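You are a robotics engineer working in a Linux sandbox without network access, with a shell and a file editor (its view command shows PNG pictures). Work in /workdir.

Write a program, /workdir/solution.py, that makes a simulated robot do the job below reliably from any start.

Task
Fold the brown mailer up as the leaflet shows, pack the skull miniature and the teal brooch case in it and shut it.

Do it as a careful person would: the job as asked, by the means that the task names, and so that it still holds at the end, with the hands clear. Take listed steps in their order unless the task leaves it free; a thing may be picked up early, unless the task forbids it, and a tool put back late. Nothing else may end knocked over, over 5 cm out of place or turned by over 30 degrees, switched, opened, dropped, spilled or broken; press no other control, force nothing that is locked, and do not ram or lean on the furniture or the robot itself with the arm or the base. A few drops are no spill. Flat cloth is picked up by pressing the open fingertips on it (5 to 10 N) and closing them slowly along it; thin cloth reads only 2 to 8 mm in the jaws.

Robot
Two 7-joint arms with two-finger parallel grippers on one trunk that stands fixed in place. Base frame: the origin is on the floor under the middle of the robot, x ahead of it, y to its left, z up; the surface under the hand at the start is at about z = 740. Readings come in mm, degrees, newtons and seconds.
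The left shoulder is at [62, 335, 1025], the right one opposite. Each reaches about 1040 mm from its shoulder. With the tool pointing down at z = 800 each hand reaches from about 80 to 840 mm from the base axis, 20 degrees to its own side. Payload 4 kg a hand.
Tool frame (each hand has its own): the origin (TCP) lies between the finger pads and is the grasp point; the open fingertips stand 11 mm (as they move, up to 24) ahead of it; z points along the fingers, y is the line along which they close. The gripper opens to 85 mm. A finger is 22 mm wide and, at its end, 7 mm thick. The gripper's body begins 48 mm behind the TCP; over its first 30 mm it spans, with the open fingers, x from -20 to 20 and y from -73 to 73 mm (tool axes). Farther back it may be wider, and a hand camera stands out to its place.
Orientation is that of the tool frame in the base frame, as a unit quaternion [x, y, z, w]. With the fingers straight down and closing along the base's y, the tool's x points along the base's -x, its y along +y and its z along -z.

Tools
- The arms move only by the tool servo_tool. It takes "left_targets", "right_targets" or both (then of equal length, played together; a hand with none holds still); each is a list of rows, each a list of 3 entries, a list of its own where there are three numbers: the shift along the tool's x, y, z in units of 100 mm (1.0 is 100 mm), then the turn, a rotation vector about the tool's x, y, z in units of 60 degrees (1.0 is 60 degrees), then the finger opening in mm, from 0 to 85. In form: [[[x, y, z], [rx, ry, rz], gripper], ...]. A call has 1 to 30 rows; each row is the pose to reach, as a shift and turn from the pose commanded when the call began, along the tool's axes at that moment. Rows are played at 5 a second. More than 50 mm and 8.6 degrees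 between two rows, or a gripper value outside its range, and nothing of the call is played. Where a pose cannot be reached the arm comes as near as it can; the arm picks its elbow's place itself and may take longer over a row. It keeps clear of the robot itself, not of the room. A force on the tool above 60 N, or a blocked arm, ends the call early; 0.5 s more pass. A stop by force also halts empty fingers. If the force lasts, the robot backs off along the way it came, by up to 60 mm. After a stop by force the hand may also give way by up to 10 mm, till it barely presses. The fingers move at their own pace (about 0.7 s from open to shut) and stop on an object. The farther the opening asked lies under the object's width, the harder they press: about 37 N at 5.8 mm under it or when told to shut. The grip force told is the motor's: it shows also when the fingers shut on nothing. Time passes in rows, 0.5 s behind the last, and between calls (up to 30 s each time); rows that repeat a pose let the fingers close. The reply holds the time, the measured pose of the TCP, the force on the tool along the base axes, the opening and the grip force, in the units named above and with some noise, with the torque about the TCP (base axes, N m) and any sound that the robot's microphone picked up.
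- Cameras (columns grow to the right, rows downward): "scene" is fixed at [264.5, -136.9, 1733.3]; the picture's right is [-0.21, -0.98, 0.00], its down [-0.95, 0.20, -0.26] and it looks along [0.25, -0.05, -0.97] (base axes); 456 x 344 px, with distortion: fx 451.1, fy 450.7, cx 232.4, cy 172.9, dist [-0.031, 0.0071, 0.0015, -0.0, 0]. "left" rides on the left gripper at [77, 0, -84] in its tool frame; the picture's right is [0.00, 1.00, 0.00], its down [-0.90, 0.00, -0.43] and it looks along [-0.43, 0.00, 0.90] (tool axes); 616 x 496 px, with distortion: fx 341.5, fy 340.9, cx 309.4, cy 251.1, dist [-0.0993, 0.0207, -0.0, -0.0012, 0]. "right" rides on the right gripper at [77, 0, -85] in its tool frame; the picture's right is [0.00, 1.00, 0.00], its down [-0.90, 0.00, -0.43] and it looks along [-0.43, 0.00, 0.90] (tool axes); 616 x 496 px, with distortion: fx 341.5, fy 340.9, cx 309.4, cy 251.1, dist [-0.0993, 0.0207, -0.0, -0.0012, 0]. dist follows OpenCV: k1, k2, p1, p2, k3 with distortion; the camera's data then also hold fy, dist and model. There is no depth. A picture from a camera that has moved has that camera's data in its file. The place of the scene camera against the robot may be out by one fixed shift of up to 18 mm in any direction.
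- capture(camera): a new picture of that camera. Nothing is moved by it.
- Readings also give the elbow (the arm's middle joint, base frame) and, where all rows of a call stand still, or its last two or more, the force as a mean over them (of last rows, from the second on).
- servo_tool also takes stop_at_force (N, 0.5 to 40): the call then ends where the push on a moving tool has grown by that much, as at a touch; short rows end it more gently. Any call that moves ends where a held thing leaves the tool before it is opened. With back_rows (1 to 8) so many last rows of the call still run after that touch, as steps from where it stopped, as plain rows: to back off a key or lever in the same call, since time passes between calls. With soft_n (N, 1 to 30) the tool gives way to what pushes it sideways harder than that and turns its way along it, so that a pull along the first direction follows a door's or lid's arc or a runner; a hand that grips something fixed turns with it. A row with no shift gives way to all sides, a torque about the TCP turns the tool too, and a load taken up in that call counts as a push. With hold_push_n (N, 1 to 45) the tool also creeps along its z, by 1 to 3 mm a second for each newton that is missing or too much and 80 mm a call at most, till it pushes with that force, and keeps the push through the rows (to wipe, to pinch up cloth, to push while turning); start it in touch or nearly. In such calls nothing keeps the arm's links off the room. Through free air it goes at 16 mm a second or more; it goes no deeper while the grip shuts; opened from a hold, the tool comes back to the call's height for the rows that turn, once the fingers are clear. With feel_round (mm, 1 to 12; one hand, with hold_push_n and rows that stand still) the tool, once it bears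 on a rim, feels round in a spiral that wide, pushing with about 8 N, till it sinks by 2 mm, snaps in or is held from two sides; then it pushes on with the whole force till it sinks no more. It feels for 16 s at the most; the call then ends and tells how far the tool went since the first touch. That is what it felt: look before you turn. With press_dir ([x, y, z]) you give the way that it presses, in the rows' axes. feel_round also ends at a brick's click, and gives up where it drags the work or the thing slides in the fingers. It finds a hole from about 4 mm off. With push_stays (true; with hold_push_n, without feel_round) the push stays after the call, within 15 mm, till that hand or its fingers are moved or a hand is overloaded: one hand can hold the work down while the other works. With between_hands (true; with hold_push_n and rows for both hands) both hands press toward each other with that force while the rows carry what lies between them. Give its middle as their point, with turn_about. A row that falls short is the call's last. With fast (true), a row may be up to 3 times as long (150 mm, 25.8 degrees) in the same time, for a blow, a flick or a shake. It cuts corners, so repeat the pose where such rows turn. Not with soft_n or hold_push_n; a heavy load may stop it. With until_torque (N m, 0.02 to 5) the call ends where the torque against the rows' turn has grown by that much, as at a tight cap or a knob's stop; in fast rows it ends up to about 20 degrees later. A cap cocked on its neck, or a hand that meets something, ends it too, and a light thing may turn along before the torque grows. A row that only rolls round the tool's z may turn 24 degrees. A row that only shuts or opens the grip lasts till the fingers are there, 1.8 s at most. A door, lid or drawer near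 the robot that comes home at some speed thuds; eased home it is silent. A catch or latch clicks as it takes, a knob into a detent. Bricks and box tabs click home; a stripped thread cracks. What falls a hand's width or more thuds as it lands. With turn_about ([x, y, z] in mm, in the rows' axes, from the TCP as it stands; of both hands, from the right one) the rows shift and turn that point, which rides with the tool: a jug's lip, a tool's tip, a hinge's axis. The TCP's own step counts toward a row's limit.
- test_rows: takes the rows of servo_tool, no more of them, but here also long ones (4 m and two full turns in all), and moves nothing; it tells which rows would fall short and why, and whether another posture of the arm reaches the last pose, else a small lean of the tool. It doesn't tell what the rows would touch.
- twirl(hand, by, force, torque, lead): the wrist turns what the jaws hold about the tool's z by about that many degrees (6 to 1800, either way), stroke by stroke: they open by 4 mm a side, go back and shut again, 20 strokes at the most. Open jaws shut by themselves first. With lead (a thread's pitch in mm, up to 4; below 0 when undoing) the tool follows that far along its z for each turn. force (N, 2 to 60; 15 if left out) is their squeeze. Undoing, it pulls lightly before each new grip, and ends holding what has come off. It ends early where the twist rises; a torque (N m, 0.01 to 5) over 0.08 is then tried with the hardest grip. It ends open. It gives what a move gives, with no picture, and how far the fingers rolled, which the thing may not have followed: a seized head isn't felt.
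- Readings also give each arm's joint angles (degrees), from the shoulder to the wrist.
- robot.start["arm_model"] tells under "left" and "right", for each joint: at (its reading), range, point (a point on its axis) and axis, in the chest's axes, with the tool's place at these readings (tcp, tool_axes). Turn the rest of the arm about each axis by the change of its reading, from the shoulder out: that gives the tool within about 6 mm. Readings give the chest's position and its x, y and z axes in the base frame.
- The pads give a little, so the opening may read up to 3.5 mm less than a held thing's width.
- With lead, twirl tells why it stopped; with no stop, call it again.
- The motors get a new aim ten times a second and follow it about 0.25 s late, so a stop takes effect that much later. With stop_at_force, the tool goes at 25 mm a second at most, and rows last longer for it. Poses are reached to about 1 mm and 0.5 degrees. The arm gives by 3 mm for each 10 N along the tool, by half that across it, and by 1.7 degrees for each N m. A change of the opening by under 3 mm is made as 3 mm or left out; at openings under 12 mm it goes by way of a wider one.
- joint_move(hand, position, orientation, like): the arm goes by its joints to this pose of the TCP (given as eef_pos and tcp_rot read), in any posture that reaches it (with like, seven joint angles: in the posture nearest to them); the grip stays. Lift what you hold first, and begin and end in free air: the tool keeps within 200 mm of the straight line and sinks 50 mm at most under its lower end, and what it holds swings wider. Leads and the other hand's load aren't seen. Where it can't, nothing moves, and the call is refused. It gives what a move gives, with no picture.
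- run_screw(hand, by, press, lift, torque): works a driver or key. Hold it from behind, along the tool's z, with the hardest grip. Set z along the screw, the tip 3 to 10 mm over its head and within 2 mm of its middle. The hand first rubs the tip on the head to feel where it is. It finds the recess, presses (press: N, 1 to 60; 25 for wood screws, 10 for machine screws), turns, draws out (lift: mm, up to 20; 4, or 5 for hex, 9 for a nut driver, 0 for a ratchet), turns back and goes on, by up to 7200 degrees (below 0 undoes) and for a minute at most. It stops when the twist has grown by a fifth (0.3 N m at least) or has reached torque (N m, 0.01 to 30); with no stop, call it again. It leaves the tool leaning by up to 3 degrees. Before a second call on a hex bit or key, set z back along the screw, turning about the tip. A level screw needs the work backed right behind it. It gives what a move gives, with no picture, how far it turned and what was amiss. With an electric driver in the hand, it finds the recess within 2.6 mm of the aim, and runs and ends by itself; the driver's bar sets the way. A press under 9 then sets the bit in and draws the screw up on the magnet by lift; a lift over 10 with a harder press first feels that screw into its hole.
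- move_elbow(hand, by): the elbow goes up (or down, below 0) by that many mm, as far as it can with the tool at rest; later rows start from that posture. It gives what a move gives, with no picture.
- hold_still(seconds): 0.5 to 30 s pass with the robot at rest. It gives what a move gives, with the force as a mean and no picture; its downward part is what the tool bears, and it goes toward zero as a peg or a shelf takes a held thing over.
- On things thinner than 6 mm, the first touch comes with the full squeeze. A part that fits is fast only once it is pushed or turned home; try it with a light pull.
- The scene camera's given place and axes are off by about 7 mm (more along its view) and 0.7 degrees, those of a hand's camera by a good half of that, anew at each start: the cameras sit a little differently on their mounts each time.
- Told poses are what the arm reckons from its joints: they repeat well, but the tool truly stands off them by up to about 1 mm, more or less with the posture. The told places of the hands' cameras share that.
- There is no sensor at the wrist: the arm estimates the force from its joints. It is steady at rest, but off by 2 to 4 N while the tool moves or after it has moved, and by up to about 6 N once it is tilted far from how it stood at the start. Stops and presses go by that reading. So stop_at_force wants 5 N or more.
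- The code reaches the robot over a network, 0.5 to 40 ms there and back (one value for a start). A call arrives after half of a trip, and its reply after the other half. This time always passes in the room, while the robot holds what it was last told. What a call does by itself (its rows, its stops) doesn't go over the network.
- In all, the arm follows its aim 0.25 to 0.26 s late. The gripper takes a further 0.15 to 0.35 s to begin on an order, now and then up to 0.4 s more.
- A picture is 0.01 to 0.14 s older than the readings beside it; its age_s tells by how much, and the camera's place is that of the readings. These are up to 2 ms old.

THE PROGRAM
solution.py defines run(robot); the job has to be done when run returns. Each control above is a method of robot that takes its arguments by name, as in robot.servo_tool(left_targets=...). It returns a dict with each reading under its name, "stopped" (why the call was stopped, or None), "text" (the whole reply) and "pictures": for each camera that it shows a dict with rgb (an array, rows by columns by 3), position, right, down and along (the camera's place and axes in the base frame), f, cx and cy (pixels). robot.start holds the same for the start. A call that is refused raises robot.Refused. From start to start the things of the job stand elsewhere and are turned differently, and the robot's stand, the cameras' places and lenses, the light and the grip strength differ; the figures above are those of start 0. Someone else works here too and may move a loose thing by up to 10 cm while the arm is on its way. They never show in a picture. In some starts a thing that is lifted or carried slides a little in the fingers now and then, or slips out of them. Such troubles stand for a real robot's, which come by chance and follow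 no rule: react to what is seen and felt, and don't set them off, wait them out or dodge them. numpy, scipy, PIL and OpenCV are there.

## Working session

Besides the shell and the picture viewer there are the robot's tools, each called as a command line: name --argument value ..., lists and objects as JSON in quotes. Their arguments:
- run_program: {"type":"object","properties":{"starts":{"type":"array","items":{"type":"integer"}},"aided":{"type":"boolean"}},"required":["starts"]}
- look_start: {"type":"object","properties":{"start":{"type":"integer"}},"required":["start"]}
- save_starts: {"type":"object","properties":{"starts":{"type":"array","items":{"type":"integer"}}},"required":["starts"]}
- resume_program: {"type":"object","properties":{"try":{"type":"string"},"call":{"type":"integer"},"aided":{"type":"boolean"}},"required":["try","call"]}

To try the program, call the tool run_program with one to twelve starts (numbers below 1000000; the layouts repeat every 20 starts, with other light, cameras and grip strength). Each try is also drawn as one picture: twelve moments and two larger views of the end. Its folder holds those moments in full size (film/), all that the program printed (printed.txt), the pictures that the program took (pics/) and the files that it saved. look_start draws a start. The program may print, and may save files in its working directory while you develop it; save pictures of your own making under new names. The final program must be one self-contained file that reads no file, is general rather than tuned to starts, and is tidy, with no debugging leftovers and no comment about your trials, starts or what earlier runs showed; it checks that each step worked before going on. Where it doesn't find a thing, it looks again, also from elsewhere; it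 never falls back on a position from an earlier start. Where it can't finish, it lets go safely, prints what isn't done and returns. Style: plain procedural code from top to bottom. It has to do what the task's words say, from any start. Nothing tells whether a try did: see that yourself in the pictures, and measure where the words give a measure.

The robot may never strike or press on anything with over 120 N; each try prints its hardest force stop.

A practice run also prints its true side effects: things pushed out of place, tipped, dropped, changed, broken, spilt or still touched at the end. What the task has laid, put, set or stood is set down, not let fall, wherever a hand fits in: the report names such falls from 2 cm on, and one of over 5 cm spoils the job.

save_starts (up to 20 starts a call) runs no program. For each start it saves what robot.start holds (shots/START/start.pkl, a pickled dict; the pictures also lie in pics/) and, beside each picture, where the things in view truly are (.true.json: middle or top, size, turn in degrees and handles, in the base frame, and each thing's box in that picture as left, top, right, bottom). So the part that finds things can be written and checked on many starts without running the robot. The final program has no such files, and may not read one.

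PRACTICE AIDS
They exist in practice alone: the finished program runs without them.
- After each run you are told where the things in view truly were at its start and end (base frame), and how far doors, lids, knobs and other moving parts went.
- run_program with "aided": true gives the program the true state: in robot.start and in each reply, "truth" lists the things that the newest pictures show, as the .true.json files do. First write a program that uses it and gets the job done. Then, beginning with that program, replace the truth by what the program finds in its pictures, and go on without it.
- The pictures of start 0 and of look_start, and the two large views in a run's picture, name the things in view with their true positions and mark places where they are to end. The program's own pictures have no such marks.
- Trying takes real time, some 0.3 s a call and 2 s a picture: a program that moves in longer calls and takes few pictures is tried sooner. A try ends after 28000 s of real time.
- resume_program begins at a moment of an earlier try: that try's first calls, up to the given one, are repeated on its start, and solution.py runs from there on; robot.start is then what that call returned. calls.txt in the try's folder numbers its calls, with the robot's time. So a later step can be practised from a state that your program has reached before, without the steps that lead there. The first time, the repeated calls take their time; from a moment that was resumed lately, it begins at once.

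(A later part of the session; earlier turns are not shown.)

run_program --starts '[30916,46,54,56,62,44,47,49,52,58,45,71]' --aided true

```text
start 30916: the program ran to its end; ended at 58 s after 45 calls; force stops 0; side effects: none; picture: runs/077_start30916/film.png
truly, at the start (base frame, mm): brown mailer middle [546.0, -17.0, 741.0], turned -106.0 degrees; skull miniature middle [556.0, -278.0, 748.0], turned -129.0 degrees; brown mailer inside top [549.0, -18.0, 743.0], turned -106.0 degrees; teal brooch case middle [574.0, -388.0, 748.0], turned 111.0 degrees; leaflet middle [780.0, -429.0, 873.0], turned -90.0 degrees; brown mailer front wall middle [468.0, 5.0, 741.0], turned to 0.0 degrees (shut 90.0, open 0.0); brown mailer left front ear middle [497.0, 103.0, 741.0], turned to -0.0 degrees (shut 90.0, open 0.0); brown mailer left outer wall middle [576.0, 91.0, 741.0], turned to -0.0 degrees (shut 90.0, open 0.0); brown mailer right front ear middle [442.0, -94.0, 741.0], turned to -0.0 degrees (shut 90.0, open 0.0); brown mailer left wall top middle [585.0, 122.0, 741.0], turned to -0.0 degrees (shut 90.0, open 0.0); brown mailer left inner wall middle [594.0, 152.0, 741.0], turned to -0.0 degrees (shut 90.0, open 0.0); brown mailer right outer wall middle [515.0, -126.0, 741.0], turned to -0.0 degrees (shut 90.0, open 0.0); brown mailer back wall middle [623.0, -39.0, 741.0], turned to -0.0 degrees (shut 90.0, open 0.0); brown mailer left back ear middle [650.0, 60.0, 741.0], turned to 0.0 degrees (shut 90.0, open 0.0); brown mailer right wall top middle [506.0, -157.0, 741.0], turned to -0.0 degrees (shut 90.0, open 0.0); brown mailer right inner wall middle [497.0, -187.0, 741.0], turned to -0.0 degrees (shut 90.0, open 0.0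)
truly, at the end (base frame, mm): brown mailer middle [546.0, -17.0, 741.0], turned -106.0 degrees; skull miniature middle [480.0, -433.0, 748.0], turned -120.0 degrees; brown mailer inside top [549.0, -18.0, 743.0], turned -106.0 degrees; teal brooch case middle [574.0, -388.0, 748.0], turned 111.0 degrees; brown mailer left front ear middle [497.0, 103.0, 741.0], turned to -0.0 degrees (shut 90.0, open 0.0); press platen middle [598.0, 255.0, 761.0], turned 0.0 degrees; brown mailer left inner wall middle [594.0, 152.0, 741.0], turned to -0.0 degrees (shut 90.0, open 0.0); brown mailer left wall top middle [585.0, 122.0, 741.0], turned to -0.0 degrees (shut 90.0, open 0.0); brown mailer left outer wall middle [576.0, 91.0, 741.0], turned to -0.0 degrees (shut 90.0, open 0.0); leaflet middle [780.0, -429.0, 873.0], turned -90.0 degrees; brown mailer front wall middle [468.0, 5.0, 741.0], turned to 0.0 degrees (shut 90.0, open 0.0); brown mailer right inner wall middle [497.0, -187.0, 741.0], turned to -0.0 degrees (shut 90.0, open 0.0); brown mailer left back ear middle [650.0, 60.0, 741.0], turned to 0.0 degrees (shut 90.0, open 0.0); brown mailer right wall top middle [506.0, -157.0, 741.0], turned to -0.0 degrees (shut 90.0, open 0.0); yellow painting block middle [500.0, 440.0, 749.0], turned -90.0 degrees; brown mailer right back ear middle [594.0, -137.0, 741.0], turned to 0.0 degrees (shut 90.0, open 0.0)
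truly, parts that move: brown mailer front wall turns from 90 (shut) to 0 (open) degrees: 0 at the start, 0 to 0 on the way, 0 at the end; brown mailer left front ear turns from 90 (shut) to 0 (open) degrees: -0 at the start, -0 to -0 on the way, -0 at the end; brown mailer left outer wall turns from 90 (shut) to 0 (open) degrees: -0 at the start, -0 to -0 on the way, -0 at the end; brown mailer right front ear turns from 90 (shut) to 0 (open) degrees: -0 at the start, -0 to -0 on the way, -0 at the end; brown mailer left wall top turns from 90 (shut) to 0 (open) degrees: -0 at the start, -0 to -0 on the way, -0 at the end; brown mailer left inner wall turns from 90 (shut) to 0 (open) degrees: -0 at the start, -0 to -0 on the way, -0 at the end; brown mailer right outer wall turns from 90 (shut) to 0 (open) degrees: -0 at the start, -0 to -0 on the way, -0 at the end; brown mailer back wall turns from 90 (shut) to 0 (open) degrees: -0 at the start, -0 to -0 on the way, -0 at the end

start 46: the program ran to its end; ended at 81 s after 50 calls; force stops 0; side effects: none; picture: runs/077_start46/film.png
truly, at the start (base frame, mm): brown mailer middle [514.0, -21.0, 741.0], turned -78.0 degrees; skull miniature middle [500.0, -289.0, 748.0], turned 171.0 degrees; brown mailer inside top [518.0, -20.0, 743.0], turned -78.0 degrees; teal brooch case middle [468.0, -408.0, 748.0], turned 24.0 degrees; brown mailer left front ear middle [415.0, 63.0, 741.0], turned to -0.0 degrees (shut 90.0, open 0.0); brown mailer front wall middle [435.0, -37.0, 741.0], turned to 0.0 degrees (shut 90.0, open 0.0); brown mailer left outer wall middle [491.0, 89.0, 741.0], turned to -0.0 degrees (shut 90.0, open 0.0); brown mailer left wall top middle [484.0, 121.0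, 741.0], turned to -0.0 degrees (shut 90.0, open 0.0); brown mailer left inner wall middle [478.0, 152.0, 741.0], turned to -0.0 degrees (shut 90.0, open 0.0); leaflet middle [721.0, -416.0, 873.0], turned -96.0 degrees; brown mailer right front ear middle [457.0, -137.0, 741.0], turned to -0.0 degrees (shut 90.0, open 0.0); brown mailer left back ear middle [570.0, 96.0, 741.0], turned to 0.0 degrees (shut 90.0, open 0.0); brown mailer back wall middle [593.0, -4.0, 741.0], turned to -0.0 degrees (shut 90.0, open 0.0); brown mailer right outer wall middle [536.0, -131.0, 741.0], turned to -0.0 degrees (shut 90.0, open 0.0); brown mailer right inner wall middle [549.0, -193.0, 741.0], turned to -0.0 degrees (shut 90.0, open 0.0); brown mailer right wall top middle [543.0, -163.0, 741.0], turned to -0.0 degrees (shut 90.0, open 0.0)
truly, at the end (base frame, mm): brown mailer middle [514.0, -21.0, 741.0], turned -78.0 degrees; skull miniature middle [572.0, -380.0, 748.0], turned 60.0 degrees; brown mailer inside top [518.0, -20.0, 743.0], turned -78.0 degrees; teal brooch case middle [468.0, -408.0, 748.0], turned 24.0 degrees; leaflet middle [721.0, -416.0, 873.0], turned -96.0 degrees; brown mailer left inner wall middle [478.0, 152.0, 741.0], turned to -0.0 degrees (shut 90.0, open 0.0); brown mailer left wall top middle [484.0, 121.0, 741.0], turned to -0.0 degrees (shut 90.0, open 0.0); brown mailer left outer wall middle [491.0, 89.0, 741.0], turned to -0.0 degrees (shut 90.0, open 0.0); press platen middle [598.0, 255.0, 761.0], turned 0.0 degrees; brown mailer left front ear middle [415.0, 63.0, 741.0], turned to -0.0 degrees (shut 90.0, open 0.0); brown mailer left back ear middle [570.0, 96.0, 741.0], turned to 0.0 degrees (shut 90.0, open 0.0); brown mailer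 right inner wall middle [549.0, -193.0, 741.0], turned to -0.0 degrees (shut 90.0, open 0.0); brown mailer right wall top middle [543.0, -163.0, 741.0], turned to -0.0 degrees (shut 90.0, open 0.0); brown mailer left lid wing middle [651.0, 103.0, 741.0], turned to 0.0 degrees (shut 90.0, open 0.0); brown mailer right outer wall middle [536.0, -131.0, 741.0], turned to -0.0 degrees (shut 90.0, open 0.0); brown mailer front wall middle [435.0, -37.0, 741.0], turned to 0.0 degrees (shut 90.0, open 0.0)
truly, parts that move: brown mailer left front ear turns from 90 (shut) to 0 (open) degrees: -0 at the start, -0 to -0 on the way, -0 at the end; brown mailer front wall turns from 90 (shut) to 0 (open) degrees: 0 at the start, 0 to 0 on the way, 0 at the end; brown mailer left outer wall turns from 90 (shut) to 0 (open) degrees: -0 at the start, -0 to -0 on the way, -0 at the end; brown mailer left wall top turns from 90 (shut) to 0 (open) degrees: -0 at the start, -0 to -0 on the way, -0 at the end; brown mailer left inner wall turns from 90 (shut) to 0 (open) degrees: -0 at the start, -0 to -0 on the way, -0 at the end; brown mailer right front ear turns from 90 (shut) to 0 (open) degrees: -0 at the start, -0 to -0 on the way, -0 at the end; brown mailer left back ear turns from 90 (shut) to 0 (open) degrees: 0 at the start, 0 to 0 on the way, 0 at the end; brown mailer back wall turns from 90 (shut) to 0 (open) degrees: -0 at the start, -0 to -0 on the way, -0 at the end

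start 54: the program ran to its end; ended at 92 s after 67 calls; force stops 0; side effects: none; picture: runs/077_start54/film.png
truly, at the start (base frame, mm): brown mailer middle [579.0, -43.0, 741.0], turned -56.0 degrees; skull miniature middle [511.0, -284.0, 748.0], turned 176.0 degrees; brown mailer inside top [583.0, -41.0, 743.0], turned -56.0 degrees; teal brooch case middle [633.0, -298.0, 748.0], turned 124.0 degrees; blue painting block middle [500.0, 600.0, 749.0], turned -90.0 degrees; white painting block middle [500.0, 520.0, 749.0], turned -90.0 degrees; yellow painting block middle [500.0, 440.0, 749.0], turned -90.0 degrees; fittings board middle [523.0, 780.0, 748.0], turned -90.0 degrees; mounted film middle [653.0, 802.0, 823.0], turned -90.0 degrees; register pin middle [553.0, 830.0, 764.0], turned -90.0 degrees; leaflet middle [802.0, 530.0, 873.0], turned -90.0 degrees; film holder middle [650.0, 802.0, 756.0], turned -90.0 degrees; brown mailer right front ear middle [571.0, -172.0, 741.0], turned to -0.0 degrees (shut 90.0, open 0.0); press platen middle [598.0, 255.0, 761.0], turned 0.0 degrees; leaflet middle [802.0, -425.0, 873.0], turned -90.0 degrees; brown mailer front wall middle [513.0, -88.0, 741.0], turned to 0.0 degrees (shut 90.0, open 0.0)
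truly, at the end (base frame, mm): brown mailer middle [579.0, -43.0, 741.0], turned -56.0 degrees; skull miniature middle [524.0, -381.0, 748.0], turned 60.0 degrees; brown mailer inside top [583.0, -41.0, 743.0], turned -56.0 degrees; teal brooch case middle [586.0, -470.0, 748.0], turned 60.0 degrees; brown mailer left inner wall middle [481.0, 103.0, 741.0], turned to -0.0 degrees (shut 90.0, open 0.0); press platen middle [598.0, 255.0, 761.0], turned 0.0 degrees; brown mailer left wall top middle [498.0, 77.0, 741.0], turned to -0.0 degrees (shut 90.0, open 0.0); brown mailer left outer wall middle [516.0, 50.0, 741.0], turned to -0.0 degrees (shut 90.0, open 0.0); brown mailer left back ear middle [588.0, 86.0, 741.0], turned to 0.0 degrees (shut 90.0, open 0.0); leaflet middle [802.0, -425.0, 873.0], turned -90.0 degrees; brown mailer right front ear middle [571.0, -172.0, 741.0], turned to -0.0 degrees (shut 90.0, open 0.0); brown mailer left front ear middle [456.0, -3.0, 741.0], turned to -0.0 degrees (shut 90.0, open 0.0); yellow painting block middle [500.0, 440.0, 749.0], turned -90.0 degrees; brown mailer left lid wing middle [660.0, 123.0, 741.0], turned to 0.0 degrees (shut 90.0, open 0.0); brown mailer right inner wall middle [678.0, -189.0, 741.0], turned to -0.0 degrees (shut 90.0, open 0.0); brown mailer right wall top middle [660.0, -163.0, 741.0], turned to -0.0 degrees (shut 90.0, open 0.0)
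truly, parts that move: brown mailer right front ear turns from 90 (shut) to 0 (open) degrees: -0 at the start, -0 to -0 on the way, -0 at the end; brown mailer front wall turns from 90 (shut) to 0 (open) degrees: 0 at the start, 0 to 0 on the way, 0 at the end; brown mailer left wall top turns from 90 (shut) to 0 (open) degrees: -0 at the start, -0 to -0 on the way, -0 at the end; brown mailer left inner wall turns from 90 (shut) to 0 (open) degrees: -0 at the start, -0 to -0 on the way, -0 at the end; brown mailer left outer wall turns from 90 (shut) to 0 (open) degrees: -0 at the start, -0 to -0 on the way, -0 at the end; brown mailer left back ear turns from 90 (shut) to 0 (open) degrees: 0 at the start, 0 to 0 on the way, 0 at the end; brown mailer left front ear turns from 90 (shut) to 0 (open) degrees: -0 at the start, -0 to -0 on the way, -0 at the end; brown mailer left lid wing turns from 90 (shut) to 0 (open) degrees: 0 at the start, 0 to 0 on the way, 0 at the end

start 56: the program ran to its end; ended at 68 s after 46 calls; force stops 0; side effects: none; picture: runs/077_start56/film.png
truly, at the start (base frame, mm): brown mailer middle [546.0, -17.0, 741.0], turned -106.0 degrees; skull miniature middle [556.0, -278.0, 748.0], turned -129.0 degrees; brown mailer inside top [549.0, -18.0, 743.0], turned -106.0 degrees; teal brooch case middle [574.0, -388.0, 748.0], turned 111.0 degrees; brown mailer front wall middle [468.0, 5.0, 741.0], turned to 0.0 degrees (shut 90.0, open 0.0); brown mailer left front ear middle [497.0, 103.0, 741.0], turned to -0.0 degrees (shut 90.0, open 0.0); brown mailer right front ear middle [442.0, -94.0, 741.0], turned to -0.0 degrees (shut 90.0, open 0.0); brown mailer left outer wall middle [576.0, 91.0, 741.0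], turned to -0.0 degrees (shut 90.0, open 0.0); brown mailer left wall top middle [585.0, 122.0, 741.0], turned to -0.0 degrees (shut 90.0, open 0.0); brown mailer right outer wall middle [515.0, -126.0, 741.0], turned to -0.0 degrees (shut 90.0, open 0.0); leaflet middle [780.0, -429.0, 873.0], turned -90.0 degrees; brown mailer back wall middle [623.0, -39.0, 741.0], turned to -0.0 degrees (shut 90.0, open 0.0); brown mailer left inner wall middle [594.0, 152.0, 741.0], turned to -0.0 degrees (shut 90.0, open 0.0); brown mailer left back ear middle [650.0, 60.0, 741.0], turned to 0.0 degrees (shut 90.0, open 0.0); brown mailer right wall top middle [506.0, -157.0, 741.0], turned to -0.0 degrees (shut 90.0, open 0.0); brown mailer right back ear middle [594.0, -137.0, 741.0], turned to 0.0 degrees (shut 90.0, open 0.0)
truly, at the end (base frame, mm): brown mailer middle [546.0, -17.0, 741.0], turned -106.0 degrees; skull miniature middle [477.0, -381.0, 748.0], turned -120.0 degrees; brown mailer inside top [549.0, -18.0, 743.0], turned -106.0 degrees; teal brooch case middle [574.0, -388.0, 748.0], turned 111.0 degrees; brown mailer left front ear middle [497.0, 103.0, 741.0], turned to -0.0 degrees (shut 90.0, open 0.0); press platen middle [598.0, 255.0, 761.0], turned 0.0 degrees; brown mailer left inner wall middle [594.0, 152.0, 741.0], turned to -0.0 degrees (shut 90.0, open 0.0); brown mailer left wall top middle [585.0, 122.0, 741.0], turned to -0.0 degrees (shut 90.0, open 0.0); brown mailer left outer wall middle [576.0, 91.0, 741.0], turned to -0.0 degrees (shut 90.0, open 0.0); leaflet middle [780.0, -429.0, 873.0], turned -90.0 degrees; brown mailer right inner wall middle [497.0, -187.0, 741.0], turned to -0.0 degrees (shut 90.0, open 0.0); brown mailer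 front wall middle [468.0, 5.0, 741.0], turned to 0.0 degrees (shut 90.0, open 0.0); yellow painting block middle [500.0, 440.0, 749.0], turned -90.0 degrees; brown mailer right wall top middle [506.0, -157.0, 741.0], turned to -0.0 degrees (shut 90.0, open 0.0); brown mailer right back ear middle [594.0, -137.0, 741.0], turned to 0.0 degrees (shut 90.0, open 0.0); brown mailer right outer wall middle [515.0, -126.0, 741.0], turned to -0.0 degrees (shut 90.0, open 0.0)
truly, parts that move: brown mailer front wall turns from 90 (shut) to 0 (open) degrees: 0 at the start, 0 to 0 on the way, 0 at the end; brown mailer left front ear turns from 90 (shut) to 0 (open) degrees: -0 at the start, -0 to -0 on the way, -0 at the end; brown mailer right front ear turns from 90 (shut) to 0 (open) degrees: -0 at the start, -0 to -0 on the way, -0 at the end; brown mailer left outer wall turns from 90 (shut) to 0 (open) degrees: -0 at the start, -0 to -0 on the way, -0 at the end; brown mailer left wall top turns from 90 (shut) to 0 (open) degrees: -0 at the start, -0 to -0 on the way, -0 at the end; brown mailer right outer wall turns from 90 (shut) to 0 (open) degrees: -0 at the start, -0 to -0 on the way, -0 at the end; brown mailer back wall turns from 90 (shut) to 0 (open) degrees: -0 at the start, -0 to -0 on the way, -0 at the end; brown mailer left inner wall turns from 90 (shut) to 0 (open) degrees: -0 at the start, -0 to -0 on the way, -0 at the end

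start 62: the program ran to its end; ended at 59 s after 45 calls; force stops 0; side effects: none; picture: runs/077_start62/film.png
truly, at the start (base frame, mm): brown mailer middle [530.0, 126.0, 741.0], turned -93.0 degrees; skull miniature middle [478.0, -167.0, 748.0], turned -86.0 degrees; brown mailer inside top [534.0, 125.0, 743.0], turned -93.0 degrees; teal brooch case middle [535.0, -253.0, 748.0], turned -50.0 degrees; brown mailer right inner wall middle [520.0, -50.0, 741.0], turned to -0.0 degrees (shut 90.0, open 0.0); brown mailer front wall middle [450.0, 130.0, 741.0], turned to 0.0 degrees (shut 90.0, open 0.0); brown mailer left front ear middle [457.0, 233.0, 741.0], turned to -0.0 degrees (shut 90.0, open 0.0); brown mailer right wall top middle [522.0, -19.0, 741.0], turned to -0.0 degrees (shut 90.0, open 0.0); leaflet middle [783.0, -247.0, 873.0], turned -90.0 degrees; brown mailer left outer wall middle [537.0, 238.0, 741.0], turned to -0.0 degrees (shut 90.0, open 0.0); brown mailer right outer wall middle [524.0, 13.0, 741.0], turned to -0.0 degrees (shut 90.0, open 0.0); brown mailer right front ear middle [445.0, 28.0, 741.0], turned to -0.0 degrees (shut 90.0, open 0.0); brown mailer left wall top middle [539.0, 270.0, 741.0], turned to -0.0 degrees (shut 90.0, open 0.0); brown mailer right back ear middle [603.0, 19.0, 741.0], turned to 0.0 degrees (shut 90.0, open 0.0); brown mailer left inner wall middle [541.0, 302.0, 741.0], turned to -0.0 degrees (shut 90.0, open 0.0); brown mailer back wall middle [611.0, 121.0, 741.0], turned to -0.0 degrees (shut 90.0, open 0.0)
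truly, at the end (base frame, mm): brown mailer middle [530.0, 126.0, 741.0], turned -93.0 degrees; skull miniature middle [480.0, -345.0, 748.0], turned -150.0 degrees; brown mailer inside top [534.0, 125.0, 743.0], turned -93.0 degrees; teal brooch case middle [535.0, -253.0, 748.0], turned -50.0 degrees; brown mailer left front ear middle [457.0, 233.0, 741.0], turned to -0.0 degrees (shut 90.0, open 0.0); brown mailer front wall middle [450.0, 130.0, 741.0], turned to 0.0 degrees (shut 90.0, open 0.0); brown mailer left outer wall middle [537.0, 238.0, 741.0], turned to -0.0 degrees (shut 90.0, open 0.0); brown mailer left wall top middle [539.0, 270.0, 741.0], turned to -0.0 degrees (shut 90.0, open 0.0); brown mailer left inner wall middle [541.0, 302.0, 741.0], turned to -0.0 degrees (shut 90.0, open 0.0); leaflet middle [783.0, -247.0, 873.0], turned -90.0 degrees; brown mailer left back ear middle [615.0, 223.0, 741.0], turned to 0.0 degrees (shut 90.0, open 0.0); brown mailer right front ear middle [445.0, 28.0, 741.0], turned to -0.0 degrees (shut 90.0, open 0.0); brown mailer back wall middle [611.0, 121.0, 741.0], turned to -0.0 degrees (shut 90.0, open 0.0); brown mailer right outer wall middle [524.0, 13.0, 741.0], turned to -0.0 degrees (shut 90.0, open 0.0); brown mailer right inner wall middle [520.0, -50.0, 741.0], turned to -0.0 degrees (shut 90.0, open 0.0); press platen middle [598.0, 405.0, 761.0], turned 0.0 degrees
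truly, parts that move: brown mailer right inner wall turns from 90 (shut) to 0 (open) degrees: -0 at the start, -0 to -0 on the way, -0 at the end; brown mailer front wall turns from 90 (shut) to 0 (open) degrees: 0 at the start, 0 to 0 on the way, 0 at the end; brown mailer left front ear turns from 90 (shut) to 0 (open) degrees: -0 at the start, -0 to -0 on the way, -0 at the end; brown mailer right wall top turns from 90 (shut) to 0 (open) degrees: -0 at the start, -0 to -0 on the way, -0 at the end; brown mailer left outer wall turns from 90 (shut) to 0 (open) degrees: -0 at the start, -0 to -0 on the way, -0 at the end; brown mailer right outer wall turns from 90 (shut) to 0 (open) degrees: -0 at the start, -0 to -0 on the way, -0 at the end; brown mailer right front ear turns from 90 (shut) to 0 (open) degrees: -0 at the start, -0 to -0 on the way, -0 at the end; brown mailer left wall top turns from 90 (shut) to 0 (open) degrees: -0 at the start, -0 to -0 on the way, -0 at the end

start 44: the program ran to its end; ended at 97 s after 69 calls; force stops 0; side effects: none; picture: runs/077_start44/film.png
truly, at the start (base frame, mm): brown mailer middle [514.0, 47.0, 741.0], turned -98.0 degrees; skull miniature middle [503.0, -239.0, 748.0], turned 139.0 degrees; brown mailer inside top [518.0, 46.0, 743.0], turned -98.0 degrees; teal brooch case middle [616.0, -188.0, 748.0], turned -43.0 degrees; brown mailer left wall top middle [534.0, 190.0, 741.0], turned to -0.0 degrees (shut 90.0, open 0.0); brown mailer left outer wall middle [529.0, 158.0, 741.0], turned to -0.0 degrees (shut 90.0, open 0.0); brown mailer left inner wall middle [538.0, 222.0, 741.0], turned to -0.0 degrees (shut 90.0, open 0.0); brown mailer left front ear middle [450.0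, 159.0, 741.0], turned to -0.0 degrees (shut 90.0, open 0.0); brown mailer left back ear middle [606.0, 138.0, 741.0], turned to 0.0 degrees (shut 90.0, open 0.0); brown mailer front wall middle [435.0, 58.0, 741.0], turned to 0.0 degrees (shut 90.0, open 0.0); brown mailer right inner wall middle [490.0, -128.0, 741.0], turned to -0.0 degrees (shut 90.0, open 0.0); brown mailer back wall middle [594.0, 36.0, 741.0], turned to -0.0 degrees (shut 90.0, open 0.0); press platen middle [598.0, 355.0, 761.0], turned 0.0 degrees; brown mailer right wall top middle [494.0, -97.0, 741.0], turned to -0.0 degrees (shut 90.0, open 0.0); brown mailer left lid wing middle [685.0, 117.0, 741.0], turned to 0.0 degrees (shut 90.0, open 0.0); brown mailer right outer wall middle [499.0, -65.0, 741.0], turned to -0.0 degrees (shut 90.0, open 0.0)
truly, at the end (base frame, mm): brown mailer middle [514.0, 47.0, 741.0], turned -98.0 degrees; skull miniature middle [486.0, -281.0, 748.0], turned 60.0 degrees; brown mailer inside top [518.0, 46.0, 743.0], turned -98.0 degrees; teal brooch case middle [589.0, -301.0, 748.0], turned -31.0 degrees; brown mailer left front ear middle [450.0, 159.0, 741.0], turned to -0.0 degrees (shut 90.0, open 0.0); brown mailer left wall top middle [534.0, 190.0, 741.0], turned to -0.0 degrees (shut 90.0, open 0.0); brown mailer left inner wall middle [538.0, 222.0, 741.0], turned to -0.0 degrees (shut 90.0, open 0.0); brown mailer left outer wall middle [529.0, 158.0, 741.0], turned to -0.0 degrees (shut 90.0, open 0.0); brown mailer front wall middle [435.0, 58.0, 741.0], turned to 0.0 degrees (shut 90.0, open 0.0); leaflet middle [788.0, -298.0, 873.0], turned -90.0 degrees; brown mailer left back ear middle [606.0, 138.0, 741.0], turned to 0.0 degrees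 (shut 90.0, open 0.0); brown mailer right inner wall middle [490.0, -128.0, 741.0], turned to -0.0 degrees (shut 90.0, open 0.0); press platen middle [598.0, 355.0, 761.0], turned 0.0 degrees; brown mailer right wall top middle [494.0, -97.0, 741.0], turned to -0.0 degrees (shut 90.0, open 0.0); brown mailer right back ear middle [578.0, -65.0, 741.0], turned to 0.0 degrees (shut 90.0, open 0.0); brown mailer right outer wall middle [499.0, -65.0, 741.0], turned to -0.0 degrees (shut 90.0, open 0.0)
truly, parts that move: brown mailer left wall top turns from 90 (shut) to 0 (open) degrees: -0 at the start, -0 to -0 on the way, -0 at the end; brown mailer left outer wall turns from 90 (shut) to 0 (open) degrees: -0 at the start, -0 to -0 on the way, -0 at the end; brown mailer left inner wall turns from 90 (shut) to 0 (open) degrees: -0 at the start, -0 to -0 on the way, -0 at the end; brown mailer left front ear turns from 90 (shut) to 0 (open) degrees: -0 at the start, -0 to -0 on the way, -0 at the end; brown mailer left back ear turns from 90 (shut) to 0 (open) degrees: 0 at the start, 0 to 0 on the way, 0 at the end; brown mailer front wall turns from 90 (shut) to 0 (open) degrees: 0 at the start, 0 to 0 on the way, 0 at the end; brown mailer right inner wall turns from 90 (shut) to 0 (open) degrees: -0 at the start, -0 to -0 on the way, -0 at the end; brown mailer back wall turns from 90 (shut) to 0 (open) degrees: -0 at the start, -0 to -0 on the way, -0 at the end

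start 47: the program ran to its end; ended at 60 s after 45 calls; force stops 0; side effects: none; picture: runs/077_start47/film.png
truly, at the start (base frame, mm): brown mailer middle [597.0, 99.0, 741.0], turned -94.0 degrees; skull miniature middle [571.0, -261.0, 748.0], turned 143.0 degrees; brown mailer inside top [601.0, 99.0, 743.0], turned -94.0 degrees; teal brooch case middle [553.0, -165.0, 748.0], turned 123.0 degrees; brown mailer left front ear middle [525.0, 207.0, 741.0], turned to -0.0 degrees (shut 90.0, open 0.0); brown mailer front wall middle [517.0, 105.0, 741.0], turned to 0.0 degrees (shut 90.0, open 0.0); brown mailer left outer wall middle [604.0, 212.0, 741.0], turned to -0.0 degrees (shut 90.0, open 0.0); brown mailer left wall top middle [607.0, 244.0, 741.0], turned to -0.0 degrees (shut 90.0, open 0.0); brown mailer left inner wall middle [609.0, 275.0, 741.0], turned to -0.0 degrees (shut 90.0, open 0.0); brown mailer left back ear middle [683.0, 196.0, 741.0], turned to 0.0 degrees (shut 90.0, open 0.0); brown mailer right front ear middle [511.0, 3.0, 741.0], turned to -0.0 degrees (shut 90.0, open 0.0); brown mailer back wall middle [677.0, 94.0, 741.0], turned to -0.0 degrees (shut 90.0, open 0.0); brown mailer right outer wall middle [589.0, -13.0, 741.0], turned to -0.0 degrees (shut 90.0, open 0.0); press platen middle [598.0, 405.0, 761.0], turned 0.0 degrees; brown mailer right wall top middle [587.0, -45.0, 741.0], turned to -0.0 degrees (shut 90.0, open 0.0); brown mailer right back ear middle [668.0, -8.0, 741.0], turned to 0.0 degrees (shut 90.0, open 0.0)
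truly, at the end (base frame, mm): brown mailer middle [597.0, 99.0, 741.0], turned -94.0 degrees; skull miniature middle [571.0, -261.0, 748.0], turned 143.0 degrees; brown mailer inside top [601.0, 99.0, 743.0], turned -94.0 degrees; teal brooch case middle [481.0, -312.0, 748.0], turned 120.0 degrees; brown mailer left front ear middle [525.0, 207.0, 741.0], turned to -0.0 degrees (shut 90.0, open 0.0); brown mailer front wall middle [517.0, 105.0, 741.0], turned to 0.0 degrees (shut 90.0, open 0.0); leaflet middle [771.0, -253.0, 873.0], turned -97.0 degrees; brown mailer left outer wall middle [604.0, 212.0, 741.0], turned to -0.0 degrees (shut 90.0, open 0.0); brown mailer left wall top middle [607.0, 244.0, 741.0], turned to -0.0 degrees (shut 90.0, open 0.0); brown mailer left inner wall middle [609.0, 275.0, 741.0], turned to -0.0 degrees (shut 90.0, open 0.0); brown mailer right inner wall middle [585.0, -77.0, 741.0], turned to -0.0 degrees (shut 90.0, open 0.0); brown mailer right front ear middle [511.0, 3.0, 741.0], turned to -0.0 degrees (shut 90.0, open 0.0); brown mailer right wall top middle [587.0, -45.0, 741.0], turned to -0.0 degrees (shut 90.0, open 0.0); press platen middle [598.0, 405.0, 761.0], turned 0.0 degrees; brown mailer left back ear middle [683.0, 196.0, 741.0], turned to 0.0 degrees (shut 90.0, open 0.0); brown mailer right outer wall middle [589.0, -13.0, 741.0], turned to -0.0 degrees (shut 90.0, open 0.0)
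truly, parts that move: brown mailer left front ear turns from 90 (shut) to 0 (open) degrees: -0 at the start, -0 to -0 on the way, -0 at the end; brown mailer front wall turns from 90 (shut) to 0 (open) degrees: 0 at the start, 0 to 0 on the way, 0 at the end; brown mailer left outer wall turns from 90 (shut) to 0 (open) degrees: -0 at the start, -0 to -0 on the way, -0 at the end; brown mailer left wall top turns from 90 (shut) to 0 (open) degrees: -0 at the start, -0 to -0 on the way, -0 at the end; brown mailer left inner wall turns from 90 (shut) to 0 (open) degrees: -0 at the start, -0 to -0 on the way, -0 at the end; brown mailer left back ear turns from 90 (shut) to 0 (open) degrees: 0 at the start, 0 to 0 on the way, 0 at the end; brown mailer right front ear turns from 90 (shut) to 0 (open) degrees: -0 at the start, -0 to -0 on the way, -0 at the end; brown mailer back wall turns from 90 (shut) to 0 (open) degrees: -0 at the start, -0 to -0 on the way, -0 at the end

start 49: the program ran to its end; ended at 58 s after 45 calls; force stops 0; side effects: none; picture: runs/077_start49/film.png
truly, at the start (base frame, mm): brown mailer middle [534.0, 51.0, 741.0], turned -64.0 degrees; skull miniature middle [509.0, -217.0, 748.0], turned -139.0 degrees; brown mailer inside top [538.0, 53.0, 743.0], turned -64.0 degrees; teal brooch case middle [616.0, -231.0, 748.0], turned 44.0 degrees; brown mailer left outer wall middle [485.0, 152.0, 741.0], turned to -0.0 degrees (shut 90.0, open 0.0); brown mailer left back ear middle [561.0, 178.0, 741.0], turned to 0.0 degrees (shut 90.0, open 0.0); brown mailer left wall top middle [471.0, 182.0, 741.0], turned to -0.0 degrees (shut 90.0, open 0.0); brown mailer left inner wall middle [457.0, 210.0, 741.0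], turned to -0.0 degrees (shut 90.0, open 0.0); brown mailer back wall middle [607.0, 86.0, 741.0], turned to -0.0 degrees (shut 90.0, open 0.0); brown mailer left front ear middle [418.0, 109.0, 741.0], turned to -0.0 degrees (shut 90.0, open 0.0); brown mailer left lid wing middle [637.0, 205.0, 741.0], turned to 0.0 degrees (shut 90.0, open 0.0); brown mailer front wall middle [462.0, 16.0, 741.0], turned to 0.0 degrees (shut 90.0, open 0.0); brown mailer lid middle [678.0, 121.0, 741.0], turned to -0.0 degrees (shut 90.0, open 0.0); brown mailer right back ear middle [650.0, -7.0, 741.0], turned to 0.0 degrees (shut 90.0, open 0.0); brown mailer right outer wall middle [583.0, -50.0, 741.0], turned to -0.0 degrees (shut 90.0, open 0.0); brown mailer tuck flap middle [745.0, 153.0, 741.0], turned to -0.0 degrees (shut 90.0, open 0.0)
truly, at the end (base frame, mm): brown mailer middle [534.0, 51.0, 741.0], turned -64.0 degrees; skull miniature middle [516.0, -269.0, 748.0], turned -120.0 degrees; brown mailer inside top [538.0, 53.0, 743.0], turned -64.0 degrees; teal brooch case middle [616.0, -231.0, 748.0], turned 44.0 degrees; brown mailer left inner wall middle [457.0, 210.0, 741.0], turned to -0.0 degrees (shut 90.0, open 0.0); brown mailer left wall top middle [471.0, 182.0, 741.0], turned to -0.0 degrees (shut 90.0, open 0.0); brown mailer left outer wall middle [485.0, 152.0, 741.0], turned to -0.0 degrees (shut 90.0, open 0.0); brown mailer left front ear middle [418.0, 109.0, 741.0], turned to -0.0 degrees (shut 90.0, open 0.0); brown mailer left back ear middle [561.0, 178.0, 741.0], turned to 0.0 degrees (shut 90.0, open 0.0); leaflet middle [772.0, -281.0, 873.0], turned -92.0 degrees; brown mailer right inner wall middle [611.0, -108.0, 741.0], turned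 to -0.0 degrees (shut 90.0, open 0.0); brown mailer left lid wing middle [637.0, 205.0, 741.0], turned to 0.0 degrees (shut 90.0, open 0.0); brown mailer right wall top middle [597.0, -79.0, 741.0], turned to -0.0 degrees (shut 90.0, open 0.0); brown mailer right front ear middle [508.0, -75.0, 741.0], turned to -0.0 degrees (shut 90.0, open 0.0); brown mailer front wall middle [462.0, 16.0, 741.0], turned to 0.0 degrees (shut 90.0, open 0.0); brown mailer back wall middle [607.0, 86.0, 741.0], turned to -0.0 degrees (shut 90.0, open 0.0)
truly, parts that move: brown mailer left outer wall turns from 90 (shut) to 0 (open) degrees: -0 at the start, -0 to -0 on the way, -0 at the end; brown mailer left back ear turns from 90 (shut) to 0 (open) degrees: 0 at the start, 0 to 0 on the way, 0 at the end; brown mailer left wall top turns from 90 (shut) to 0 (open) degrees: -0 at the start, -0 to -0 on the way, -0 at the end; brown mailer left inner wall turns from 90 (shut) to 0 (open) degrees: -0 at the start, -0 to -0 on the way, -0 at the end; brown mailer back wall turns from 90 (shut) to 0 (open) degrees: -0 at the start, -0 to -0 on the way, -0 at the end; brown mailer left front ear turns from 90 (shut) to 0 (open) degrees: -0 at the start, -0 to -0 on the way, -0 at the end; brown mailer left lid wing turns from 90 (shut) to 0 (open) degrees: 0 at the start, 0 to 0 on the way, 0 at the end; brown mailer front wall turns from 90 (shut) to 0 (open) degrees: 0 at the start, 0 to 0 on the way, 0 at the end

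start 52: the program ran to its end; ended at 75 s after 51 calls; force stops 0; side effects: none; picture: runs/077_start52/film.png
truly, at the start (base frame, mm): brown mailer middle [593.0, 97.0, 741.0], turned 153.0 degrees; skull miniature middle [555.0, -234.0, 748.0], turned -17.0 degrees; brown mailer inside top [592.0, 93.0, 743.0], turned 153.0 degrees; teal brooch case middle [462.0, -343.0, 748.0], turned -7.0 degrees; brown mailer right front ear middle [538.0, 214.0, 741.0], turned to -0.0 degrees (shut 90.0, open 0.0); brown mailer right outer wall middle [493.0, 148.0, 741.0], turned to -0.0 degrees (shut 90.0, open 0.0); brown mailer right wall top middle [464.0, 163.0, 741.0], turned to -0.0 degrees (shut 90.0, open 0.0); brown mailer right inner wall middle [436.0, 177.0, 741.0], turned to -0.0 degrees (shut 90.0, open 0.0); brown mailer front wall middle [630.0, 168.0, 741.0], turned to 0.0 degrees (shut 90.0, open 0.0); brown mailer right back ear middle [466.0, 73.0, 741.0], turned to 0.0 degrees (shut 90.0, open 0.0); press platen middle [598.0, 355.0, 761.0], turned 0.0 degrees; brown mailer back wall middle [557.0, 25.0, 741.0], turned to -0.0 degrees (shut 90.0, open 0.0); brown mailer right lid wing middle [438.0, -3.0, 741.0], turned to 0.0 degrees (shut 90.0, open 0.0); brown mailer tuck flap middle [487.0, -112.0, 741.0], turned to -0.0 degrees (shut 90.0, open 0.0); brown mailer left front ear middle [721.0, 121.0, 741.0], turned to -0.0 degrees (shut 90.0, open 0.0); brown mailer left outer wall middle [694.0, 46.0, 741.0], turned to -0.0 degrees (shut 90.0, open 0.0)
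truly, at the end (base frame, mm): brown mailer middle [593.0, 97.0, 741.0], turned 153.0 degrees; skull miniature middle [562.0, -297.0, 748.0], turned -120.0 degrees; brown mailer inside top [592.0, 93.0, 743.0], turned 153.0 degrees; teal brooch case middle [462.0, -343.0, 748.0], turned -7.0 degrees; brown mailer right inner wall middle [436.0, 177.0, 741.0], turned to -0.0 degrees (shut 90.0, open 0.0); brown mailer right wall top middle [464.0, 163.0, 741.0], turned to -0.0 degrees (shut 90.0, open 0.0); brown mailer right outer wall middle [493.0, 148.0, 741.0], turned to -0.0 degrees (shut 90.0, open 0.0); brown mailer right front ear middle [538.0, 214.0, 741.0], turned to -0.0 degrees (shut 90.0, open 0.0); brown mailer right back ear middle [466.0, 73.0, 741.0], turned to 0.0 degrees (shut 90.0, open 0.0); leaflet middle [778.0, -293.0, 873.0], turned -88.0 degrees; brown mailer tuck flap middle [487.0, -112.0, 741.0], turned to -0.0 degrees (shut 90.0, open 0.0); brown mailer front wall middle [630.0, 168.0, 741.0], turned to 0.0 degrees (shut 90.0, open 0.0); press platen middle [598.0, 355.0, 761.0], turned 0.0 degrees; brown mailer left lid wing middle [604.0, -88.0, 741.0], turned to 0.0 degrees (shut 90.0, open 0.0); brown mailer back wall middle [557.0, 25.0, 741.0], turned to -0.0 degrees (shut 90.0, open 0.0); brown mailer right lid wing middle [438.0, -3.0, 741.0], turned to 0.0 degrees (shut 90.0, open 0.0)
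truly, parts that move: brown mailer right front ear turns from 90 (shut) to 0 (open) degrees: -0 at the start, -0 to -0 on the way, -0 at the end; brown mailer right outer wall turns from 90 (shut) to 0 (open) degrees: -0 at the start, -0 to -0 on the way, -0 at the end; brown mailer right wall top turns from 90 (shut) to 0 (open) degrees: -0 at the start, -0 to -0 on the way, -0 at the end; brown mailer right inner wall turns from 90 (shut) to 0 (open) degrees: -0 at the start, -0 to -0 on the way, -0 at the end; brown mailer front wall turns from 90 (shut) to 0 (open) degrees: 0 at the start, 0 to 0 on the way, 0 at the end; brown mailer right back ear turns from 90 (shut) to 0 (open) degrees: 0 at the start, 0 to 0 on the way, 0 at the end; brown mailer back wall turns from 90 (shut) to 0 (open) degrees: -0 at the start, -0 to -0 on the way, -0 at the end; brown mailer right lid wing turns from 90 (shut) to 0 (open) degrees: 0 at the start, 0 to 0 on the way, 0 at the end

start 58: the program ran to its end; ended at 61 s after 45 calls; force stops 0; side effects: none; picture: runs/077_start58/film.png
truly, at the start (base frame, mm): brown mailer middle [589.0, 18.0, 741.0], turned -87.0 degrees; skull miniature middle [520.0, -220.0, 748.0], turned -165.0 degrees; brown mailer inside top [593.0, 18.0, 743.0], turned -87.0 degrees; teal brooch case middle [613.0, -260.0, 748.0], turned 87.0 degrees; leaflet middle [802.0, -325.0, 873.0], turned -90.0 degrees; brown mailer left front ear middle [504.0, 115.0, 741.0], turned to -0.0 degrees (shut 90.0, open 0.0); brown mailer right inner wall middle [600.0, -158.0, 741.0], turned to -0.0 degrees (shut 90.0, open 0.0); brown mailer front wall middle [509.0, 13.0, 741.0], turned to 0.0 degrees (shut 90.0, open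 0.0); brown mailer left outer wall middle [583.0, 130.0, 741.0], turned to -0.0 degrees (shut 90.0, open 0.0); brown mailer left wall top middle [581.0, 163.0, 741.0], turned to -0.0 degrees (shut 90.0, open 0.0); brown mailer left inner wall middle [579.0, 194.0, 741.0], turned to -0.0 degrees (shut 90.0, open 0.0); brown mailer right wall top middle [598.0, -127.0, 741.0], turned to -0.0 degrees (shut 90.0, open 0.0); brown mailer right outer wall middle [596.0, -94.0, 741.0], turned to -0.0 degrees (shut 90.0, open 0.0); brown mailer left back ear middle [662.0, 125.0, 741.0], turned to 0.0 degrees (shut 90.0, open 0.0); brown mailer right front ear middle [517.0, -89.0, 741.0], turned to -0.0 degrees (shut 90.0, open 0.0); brown mailer back wall middle [670.0, 23.0, 741.0], turned to -0.0 degrees (shut 90.0, open 0.0)
truly, at the end (base frame, mm): brown mailer middle [589.0, 18.0, 741.0], turned -87.0 degrees; skull miniature middle [510.0, -281.0, 748.0], turned -120.0 degrees; brown mailer inside top [593.0, 18.0, 743.0], turned -87.0 degrees; teal brooch case middle [613.0, -260.0, 748.0], turned 87.0 degrees; brown mailer left front ear middle [504.0, 115.0, 741.0], turned to -0.0 degrees (shut 90.0, open 0.0); brown mailer left inner wall middle [579.0, 194.0, 741.0], turned to -0.0 degrees (shut 90.0, open 0.0); brown mailer left wall top middle [581.0, 163.0, 741.0], turned to -0.0 degrees (shut 90.0, open 0.0); brown mailer right inner wall middle [600.0, -158.0, 741.0], turned to -0.0 degrees (shut 90.0, open 0.0); brown mailer left outer wall middle [583.0, 130.0, 741.0], turned to -0.0 degrees (shut 90.0, open 0.0); brown mailer right wall top middle [598.0, -127.0, 741.0], turned to -0.0 degrees (shut 90.0, open 0.0); press platen middle [598.0, 355.0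, 761.0], turned 0.0 degrees; brown mailer right outer wall middle [596.0, -94.0, 741.0], turned to -0.0 degrees (shut 90.0, open 0.0); brown mailer right front ear middle [517.0, -89.0, 741.0], turned to -0.0 degrees (shut 90.0, open 0.0); leaflet middle [802.0, -325.0, 873.0], turned -90.0 degrees; brown mailer front wall middle [509.0, 13.0, 741.0], turned to 0.0 degrees (shut 90.0, open 0.0); brown mailer left back ear middle [662.0, 125.0, 741.0], turned to 0.0 degrees (shut 90.0, open 0.0)
truly, parts that move: brown mailer left front ear turns from 90 (shut) to 0 (open) degrees: -0 at the start, -0 to -0 on the way, -0 at the end; brown mailer right inner wall turns from 90 (shut) to 0 (open) degrees: -0 at the start, -0 to -0 on the way, -0 at the end; brown mailer front wall turns from 90 (shut) to 0 (open) degrees: 0 at the start, 0 to 0 on the way, 0 at the end; brown mailer left outer wall turns from 90 (shut) to 0 (open) degrees: -0 at the start, -0 to -0 on the way, -0 at the end; brown mailer left wall top turns from 90 (shut) to 0 (open) degrees: -0 at the start, -0 to -0 on the way, -0 at the end; brown mailer left inner wall turns from 90 (shut) to 0 (open) degrees: -0 at the start, -0 to -0 on the way, -0 at the end; brown mailer right wall top turns from 90 (shut) to 0 (open) degrees: -0 at the start, -0 to -0 on the way, -0 at the end; brown mailer right outer wall turns from 90 (shut) to 0 (open) degrees: -0 at the start, -0 to -0 on the way, -0 at the end

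start 45: the program ran to its end; ended at 88 s after 72 calls; force stops 0; side effects: none; picture: runs/077_start45/film.png
truly, at the start (base frame, mm): brown mailer middle [527.0, 43.0, 741.0], turned -57.0 degrees; skull miniature middle [568.0, -224.0, 748.0], turned -106.0 degrees; brown mailer inside top [531.0, 45.0, 743.0], turned -57.0 degrees; teal brooch case middle [479.0, -192.0, 748.0], turned 63.0 degrees; brown mailer left back ear middle [538.0, 172.0, 741.0], turned to 0.0 degrees (shut 90.0, open 0.0); brown mailer left outer wall middle [466.0, 137.0, 741.0], turned to -0.0 degrees (shut 90.0, open 0.0); brown mailer back wall middle [595.0, 87.0, 741.0], turned to -0.0 degrees (shut 90.0, open 0.0); brown mailer left wall top middle [448.0, 164.0, 741.0], turned to -0.0 degrees (shut 90.0, open 0.0); brown mailer left lid wing middle [610.0, 208.0, 741.0], turned to 0.0 degrees (shut 90.0, open 0.0); brown mailer left inner wall middle [431.0, 190.0, 741.0], turned to -0.0 degrees (shut 90.0, open 0.0); brown mailer left front ear middle [405.0, 85.0, 741.0], turned to -0.0 degrees (shut 90.0, open 0.0); brown mailer lid middle [661.0, 130.0, 741.0], turned to -0.0 degrees (shut 90.0, open 0.0); brown mailer front wall middle [460.0, -1.0, 741.0], turned to 0.0 degrees (shut 90.0, open 0.0); brown mailer right back ear middle [650.0, 0.0, 741.0], turned to 0.0 degrees (shut 90.0, open 0.0); brown mailer right outer wall middle [589.0, -51.0, 741.0], turned to -0.0 degrees (shut 90.0, open 0.0); brown mailer right front ear middle [517.0, -86.0, 741.0], turned to -0.0 degrees (shut 90.0, open 0.0)
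truly, at the end (base frame, mm): brown mailer middle [527.0, 43.0, 741.0], turned -57.0 degrees; skull miniature middle [588.0, -295.0, 748.0], turned -150.0 degrees; brown mailer inside top [531.0, 45.0, 743.0], turned -57.0 degrees; teal brooch case middle [480.0, -280.0, 748.0], turned 60.0 degrees; brown mailer left inner wall middle [431.0, 190.0, 741.0], turned to -0.0 degrees (shut 90.0, open 0.0); brown mailer left wall top middle [448.0, 164.0, 741.0], turned to -0.0 degrees (shut 90.0, open 0.0); brown mailer left outer wall middle [466.0, 137.0, 741.0], turned to -0.0 degrees (shut 90.0, open 0.0); brown mailer left back ear middle [538.0, 172.0, 741.0], turned to 0.0 degrees (shut 90.0, open 0.0); leaflet middle [759.0, -313.0, 873.0], turned -99.0 degrees; brown mailer left front ear middle [405.0, 85.0, 741.0], turned to -0.0 degrees (shut 90.0, open 0.0); brown mailer left lid wing middle [610.0, 208.0, 741.0], turned to 0.0 degrees (shut 90.0, open 0.0); press platen middle [598.0, 355.0, 761.0], turned 0.0 degrees; brown mailer back wall middle [595.0, 87.0, 741.0], turned to -0.0 degrees (shut 90.0, open 0.0); brown mailer right inner wall middle [624.0, -105.0, 741.0], turned to -0.0 degrees (shut 90.0, open 0.0); brown mailer right front ear middle [517.0, -86.0, 741.0], turned to -0.0 degrees (shut 90.0, open 0.0); brown mailer right wall top middle [607.0, -79.0, 741.0], turned to -0.0 degrees (shut 90.0, open 0.0)
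truly, parts that move: brown mailer left back ear turns from 90 (shut) to 0 (open) degrees: 0 at the start, 0 to 0 on the way, 0 at the end; brown mailer left outer wall turns from 90 (shut) to 0 (open) degrees: -0 at the start, -0 to -0 on the way, -0 at the end; brown mailer back wall turns from 90 (shut) to 0 (open) degrees: -0 at the start, -0 to -0 on the way, -0 at the end; brown mailer left wall top turns from 90 (shut) to 0 (open) degrees: -0 at the start, -0 to -0 on the way, -0 at the end; brown mailer left lid wing turns from 90 (shut) to 0 (open) degrees: 0 at the start, 0 to 0 on the way, 0 at the end; brown mailer left inner wall turns from 90 (shut) to 0 (open) degrees: -0 at the start, -0 to -0 on the way, -0 at the end; brown mailer left front ear turns from 90 (shut) to 0 (open) degrees: -0 at the start, -0 to -0 on the way, -0 at the end; brown mailer lid turns from 90 (shut) to 0 (open) degrees: -0 at the start, -0 to -0 on the way, -0 at the end

start 71: the program ran to its end; ended at 65 s after 47 calls; force stops 0; side effects: none; picture: runs/077_start71/film.png
truly, at the start (base frame, mm): brown mailer middle [534.0, 82.0, 741.0], turned -112.0 degrees; skull miniature middle [486.0, -250.0, 748.0], turned -107.0 degrees; brown mailer inside top [538.0, 81.0, 743.0], turned -112.0 degrees; teal brooch case middle [557.0, -138.0, 748.0], turned 98.0 degrees; brown mailer left front ear middle [499.0, 207.0, 741.0], turned to -0.0 degrees (shut 90.0, open 0.0); brown mailer left outer wall middle [576.0, 187.0, 741.0], turned to -0.0 degrees (shut 90.0, open 0.0); brown mailer front wall middle [460.0, 112.0, 741.0], turned to 0.0 degrees (shut 90.0, open 0.0); brown mailer left wall top middle [588.0, 217.0, 741.0], turned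 to -0.0 degrees (shut 90.0, open 0.0); brown mailer left inner wall middle [600.0, 246.0, 741.0], turned to -0.0 degrees (shut 90.0, open 0.0); brown mailer left back ear middle [646.0, 148.0, 741.0], turned to 0.0 degrees (shut 90.0, open 0.0); brown mailer back wall middle [609.0, 52.0, 741.0], turned to -0.0 degrees (shut 90.0, open 0.0); brown mailer right front ear middle [423.0, 16.0, 741.0], turned to -0.0 degrees (shut 90.0, open 0.0); brown mailer right outer wall middle [492.0, -22.0, 741.0], turned to -0.0 degrees (shut 90.0, open 0.0); press platen middle [598.0, 355.0, 761.0], turned 0.0 degrees; brown mailer left lid wing middle [717.0, 109.0, 741.0], turned to 0.0 degrees (shut 90.0, open 0.0); brown mailer right back ear middle [569.0, -42.0, 741.0], turned to 0.0 degrees (shut 90.0, open 0.0)
truly, at the end (base frame, mm): brown mailer middle [534.0, 82.0, 741.0], turned -112.0 degrees; skull miniature middle [486.0, -250.0, 748.0], turned -107.0 degrees; brown mailer inside top [538.0, 81.0, 743.0], turned -112.0 degrees; teal brooch case middle [588.0, -280.0, 748.0], turned 60.0 degrees; brown mailer left front ear middle [499.0, 207.0, 741.0], turned to -0.0 degrees (shut 90.0, open 0.0); brown mailer front wall middle [460.0, 112.0, 741.0], turned to 0.0 degrees (shut 90.0, open 0.0); brown mailer left outer wall middle [576.0, 187.0, 741.0], turned to -0.0 degrees (shut 90.0, open 0.0); brown mailer left wall top middle [588.0, 217.0, 741.0], turned to -0.0 degrees (shut 90.0, open 0.0); brown mailer left inner wall middle [600.0, 246.0, 741.0], turned to -0.0 degrees (shut 90.0, open 0.0); leaflet middle [781.0, -304.0, 873.0], turned -87.0 degrees; press platen middle [598.0, 355.0, 761.0], turned 0.0 degrees; brown mailer right front ear middle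 [423.0, 16.0, 741.0], turned to -0.0 degrees (shut 90.0, open 0.0); brown mailer left back ear middle [646.0, 148.0, 741.0], turned to 0.0 degrees (shut 90.0, open 0.0); brown mailer right inner wall middle [469.0, -82.0, 741.0], turned to -0.0 degrees (shut 90.0, open 0.0); brown mailer back wall middle [609.0, 52.0, 741.0], turned to -0.0 degrees (shut 90.0, open 0.0); brown mailer right back ear middle [569.0, -42.0, 741.0], turned to 0.0 degrees (shut 90.0, open 0.0)
truly, parts that move: brown mailer left front ear turns from 90 (shut) to 0 (open) degrees: -0 at the start, -0 to -0 on the way, -0 at the end; brown mailer left outer wall turns from 90 (shut) to 0 (open) degrees: -0 at the start, -0 to -0 on the way, -0 at the end; brown mailer front wall turns from 90 (shut) to 0 (open) degrees: 0 at the start, 0 to 0 on the way, 0 at the end; brown mailer left wall top turns from 90 (shut) to 0 (open) degrees: -0 at the start, -0 to -0 on the way, -0 at the end; brown mailer left inner wall turns from 90 (shut) to 0 (open) degrees: -0 at the start, -0 to -0 on the way, -0 at the end; brown mailer left back ear turns from 90 (shut) to 0 (open) degrees: 0 at the start, 0 to 0 on the way, 0 at the end; brown mailer back wall turns from 90 (shut) to 0 (open) degrees: -0 at the start, -0 to -0 on the way, -0 at the end; brown mailer right front ear turns from 90 (shut) to 0 (open) degrees: -0 at the start, -0 to -0 on the way, -0 at the end
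```

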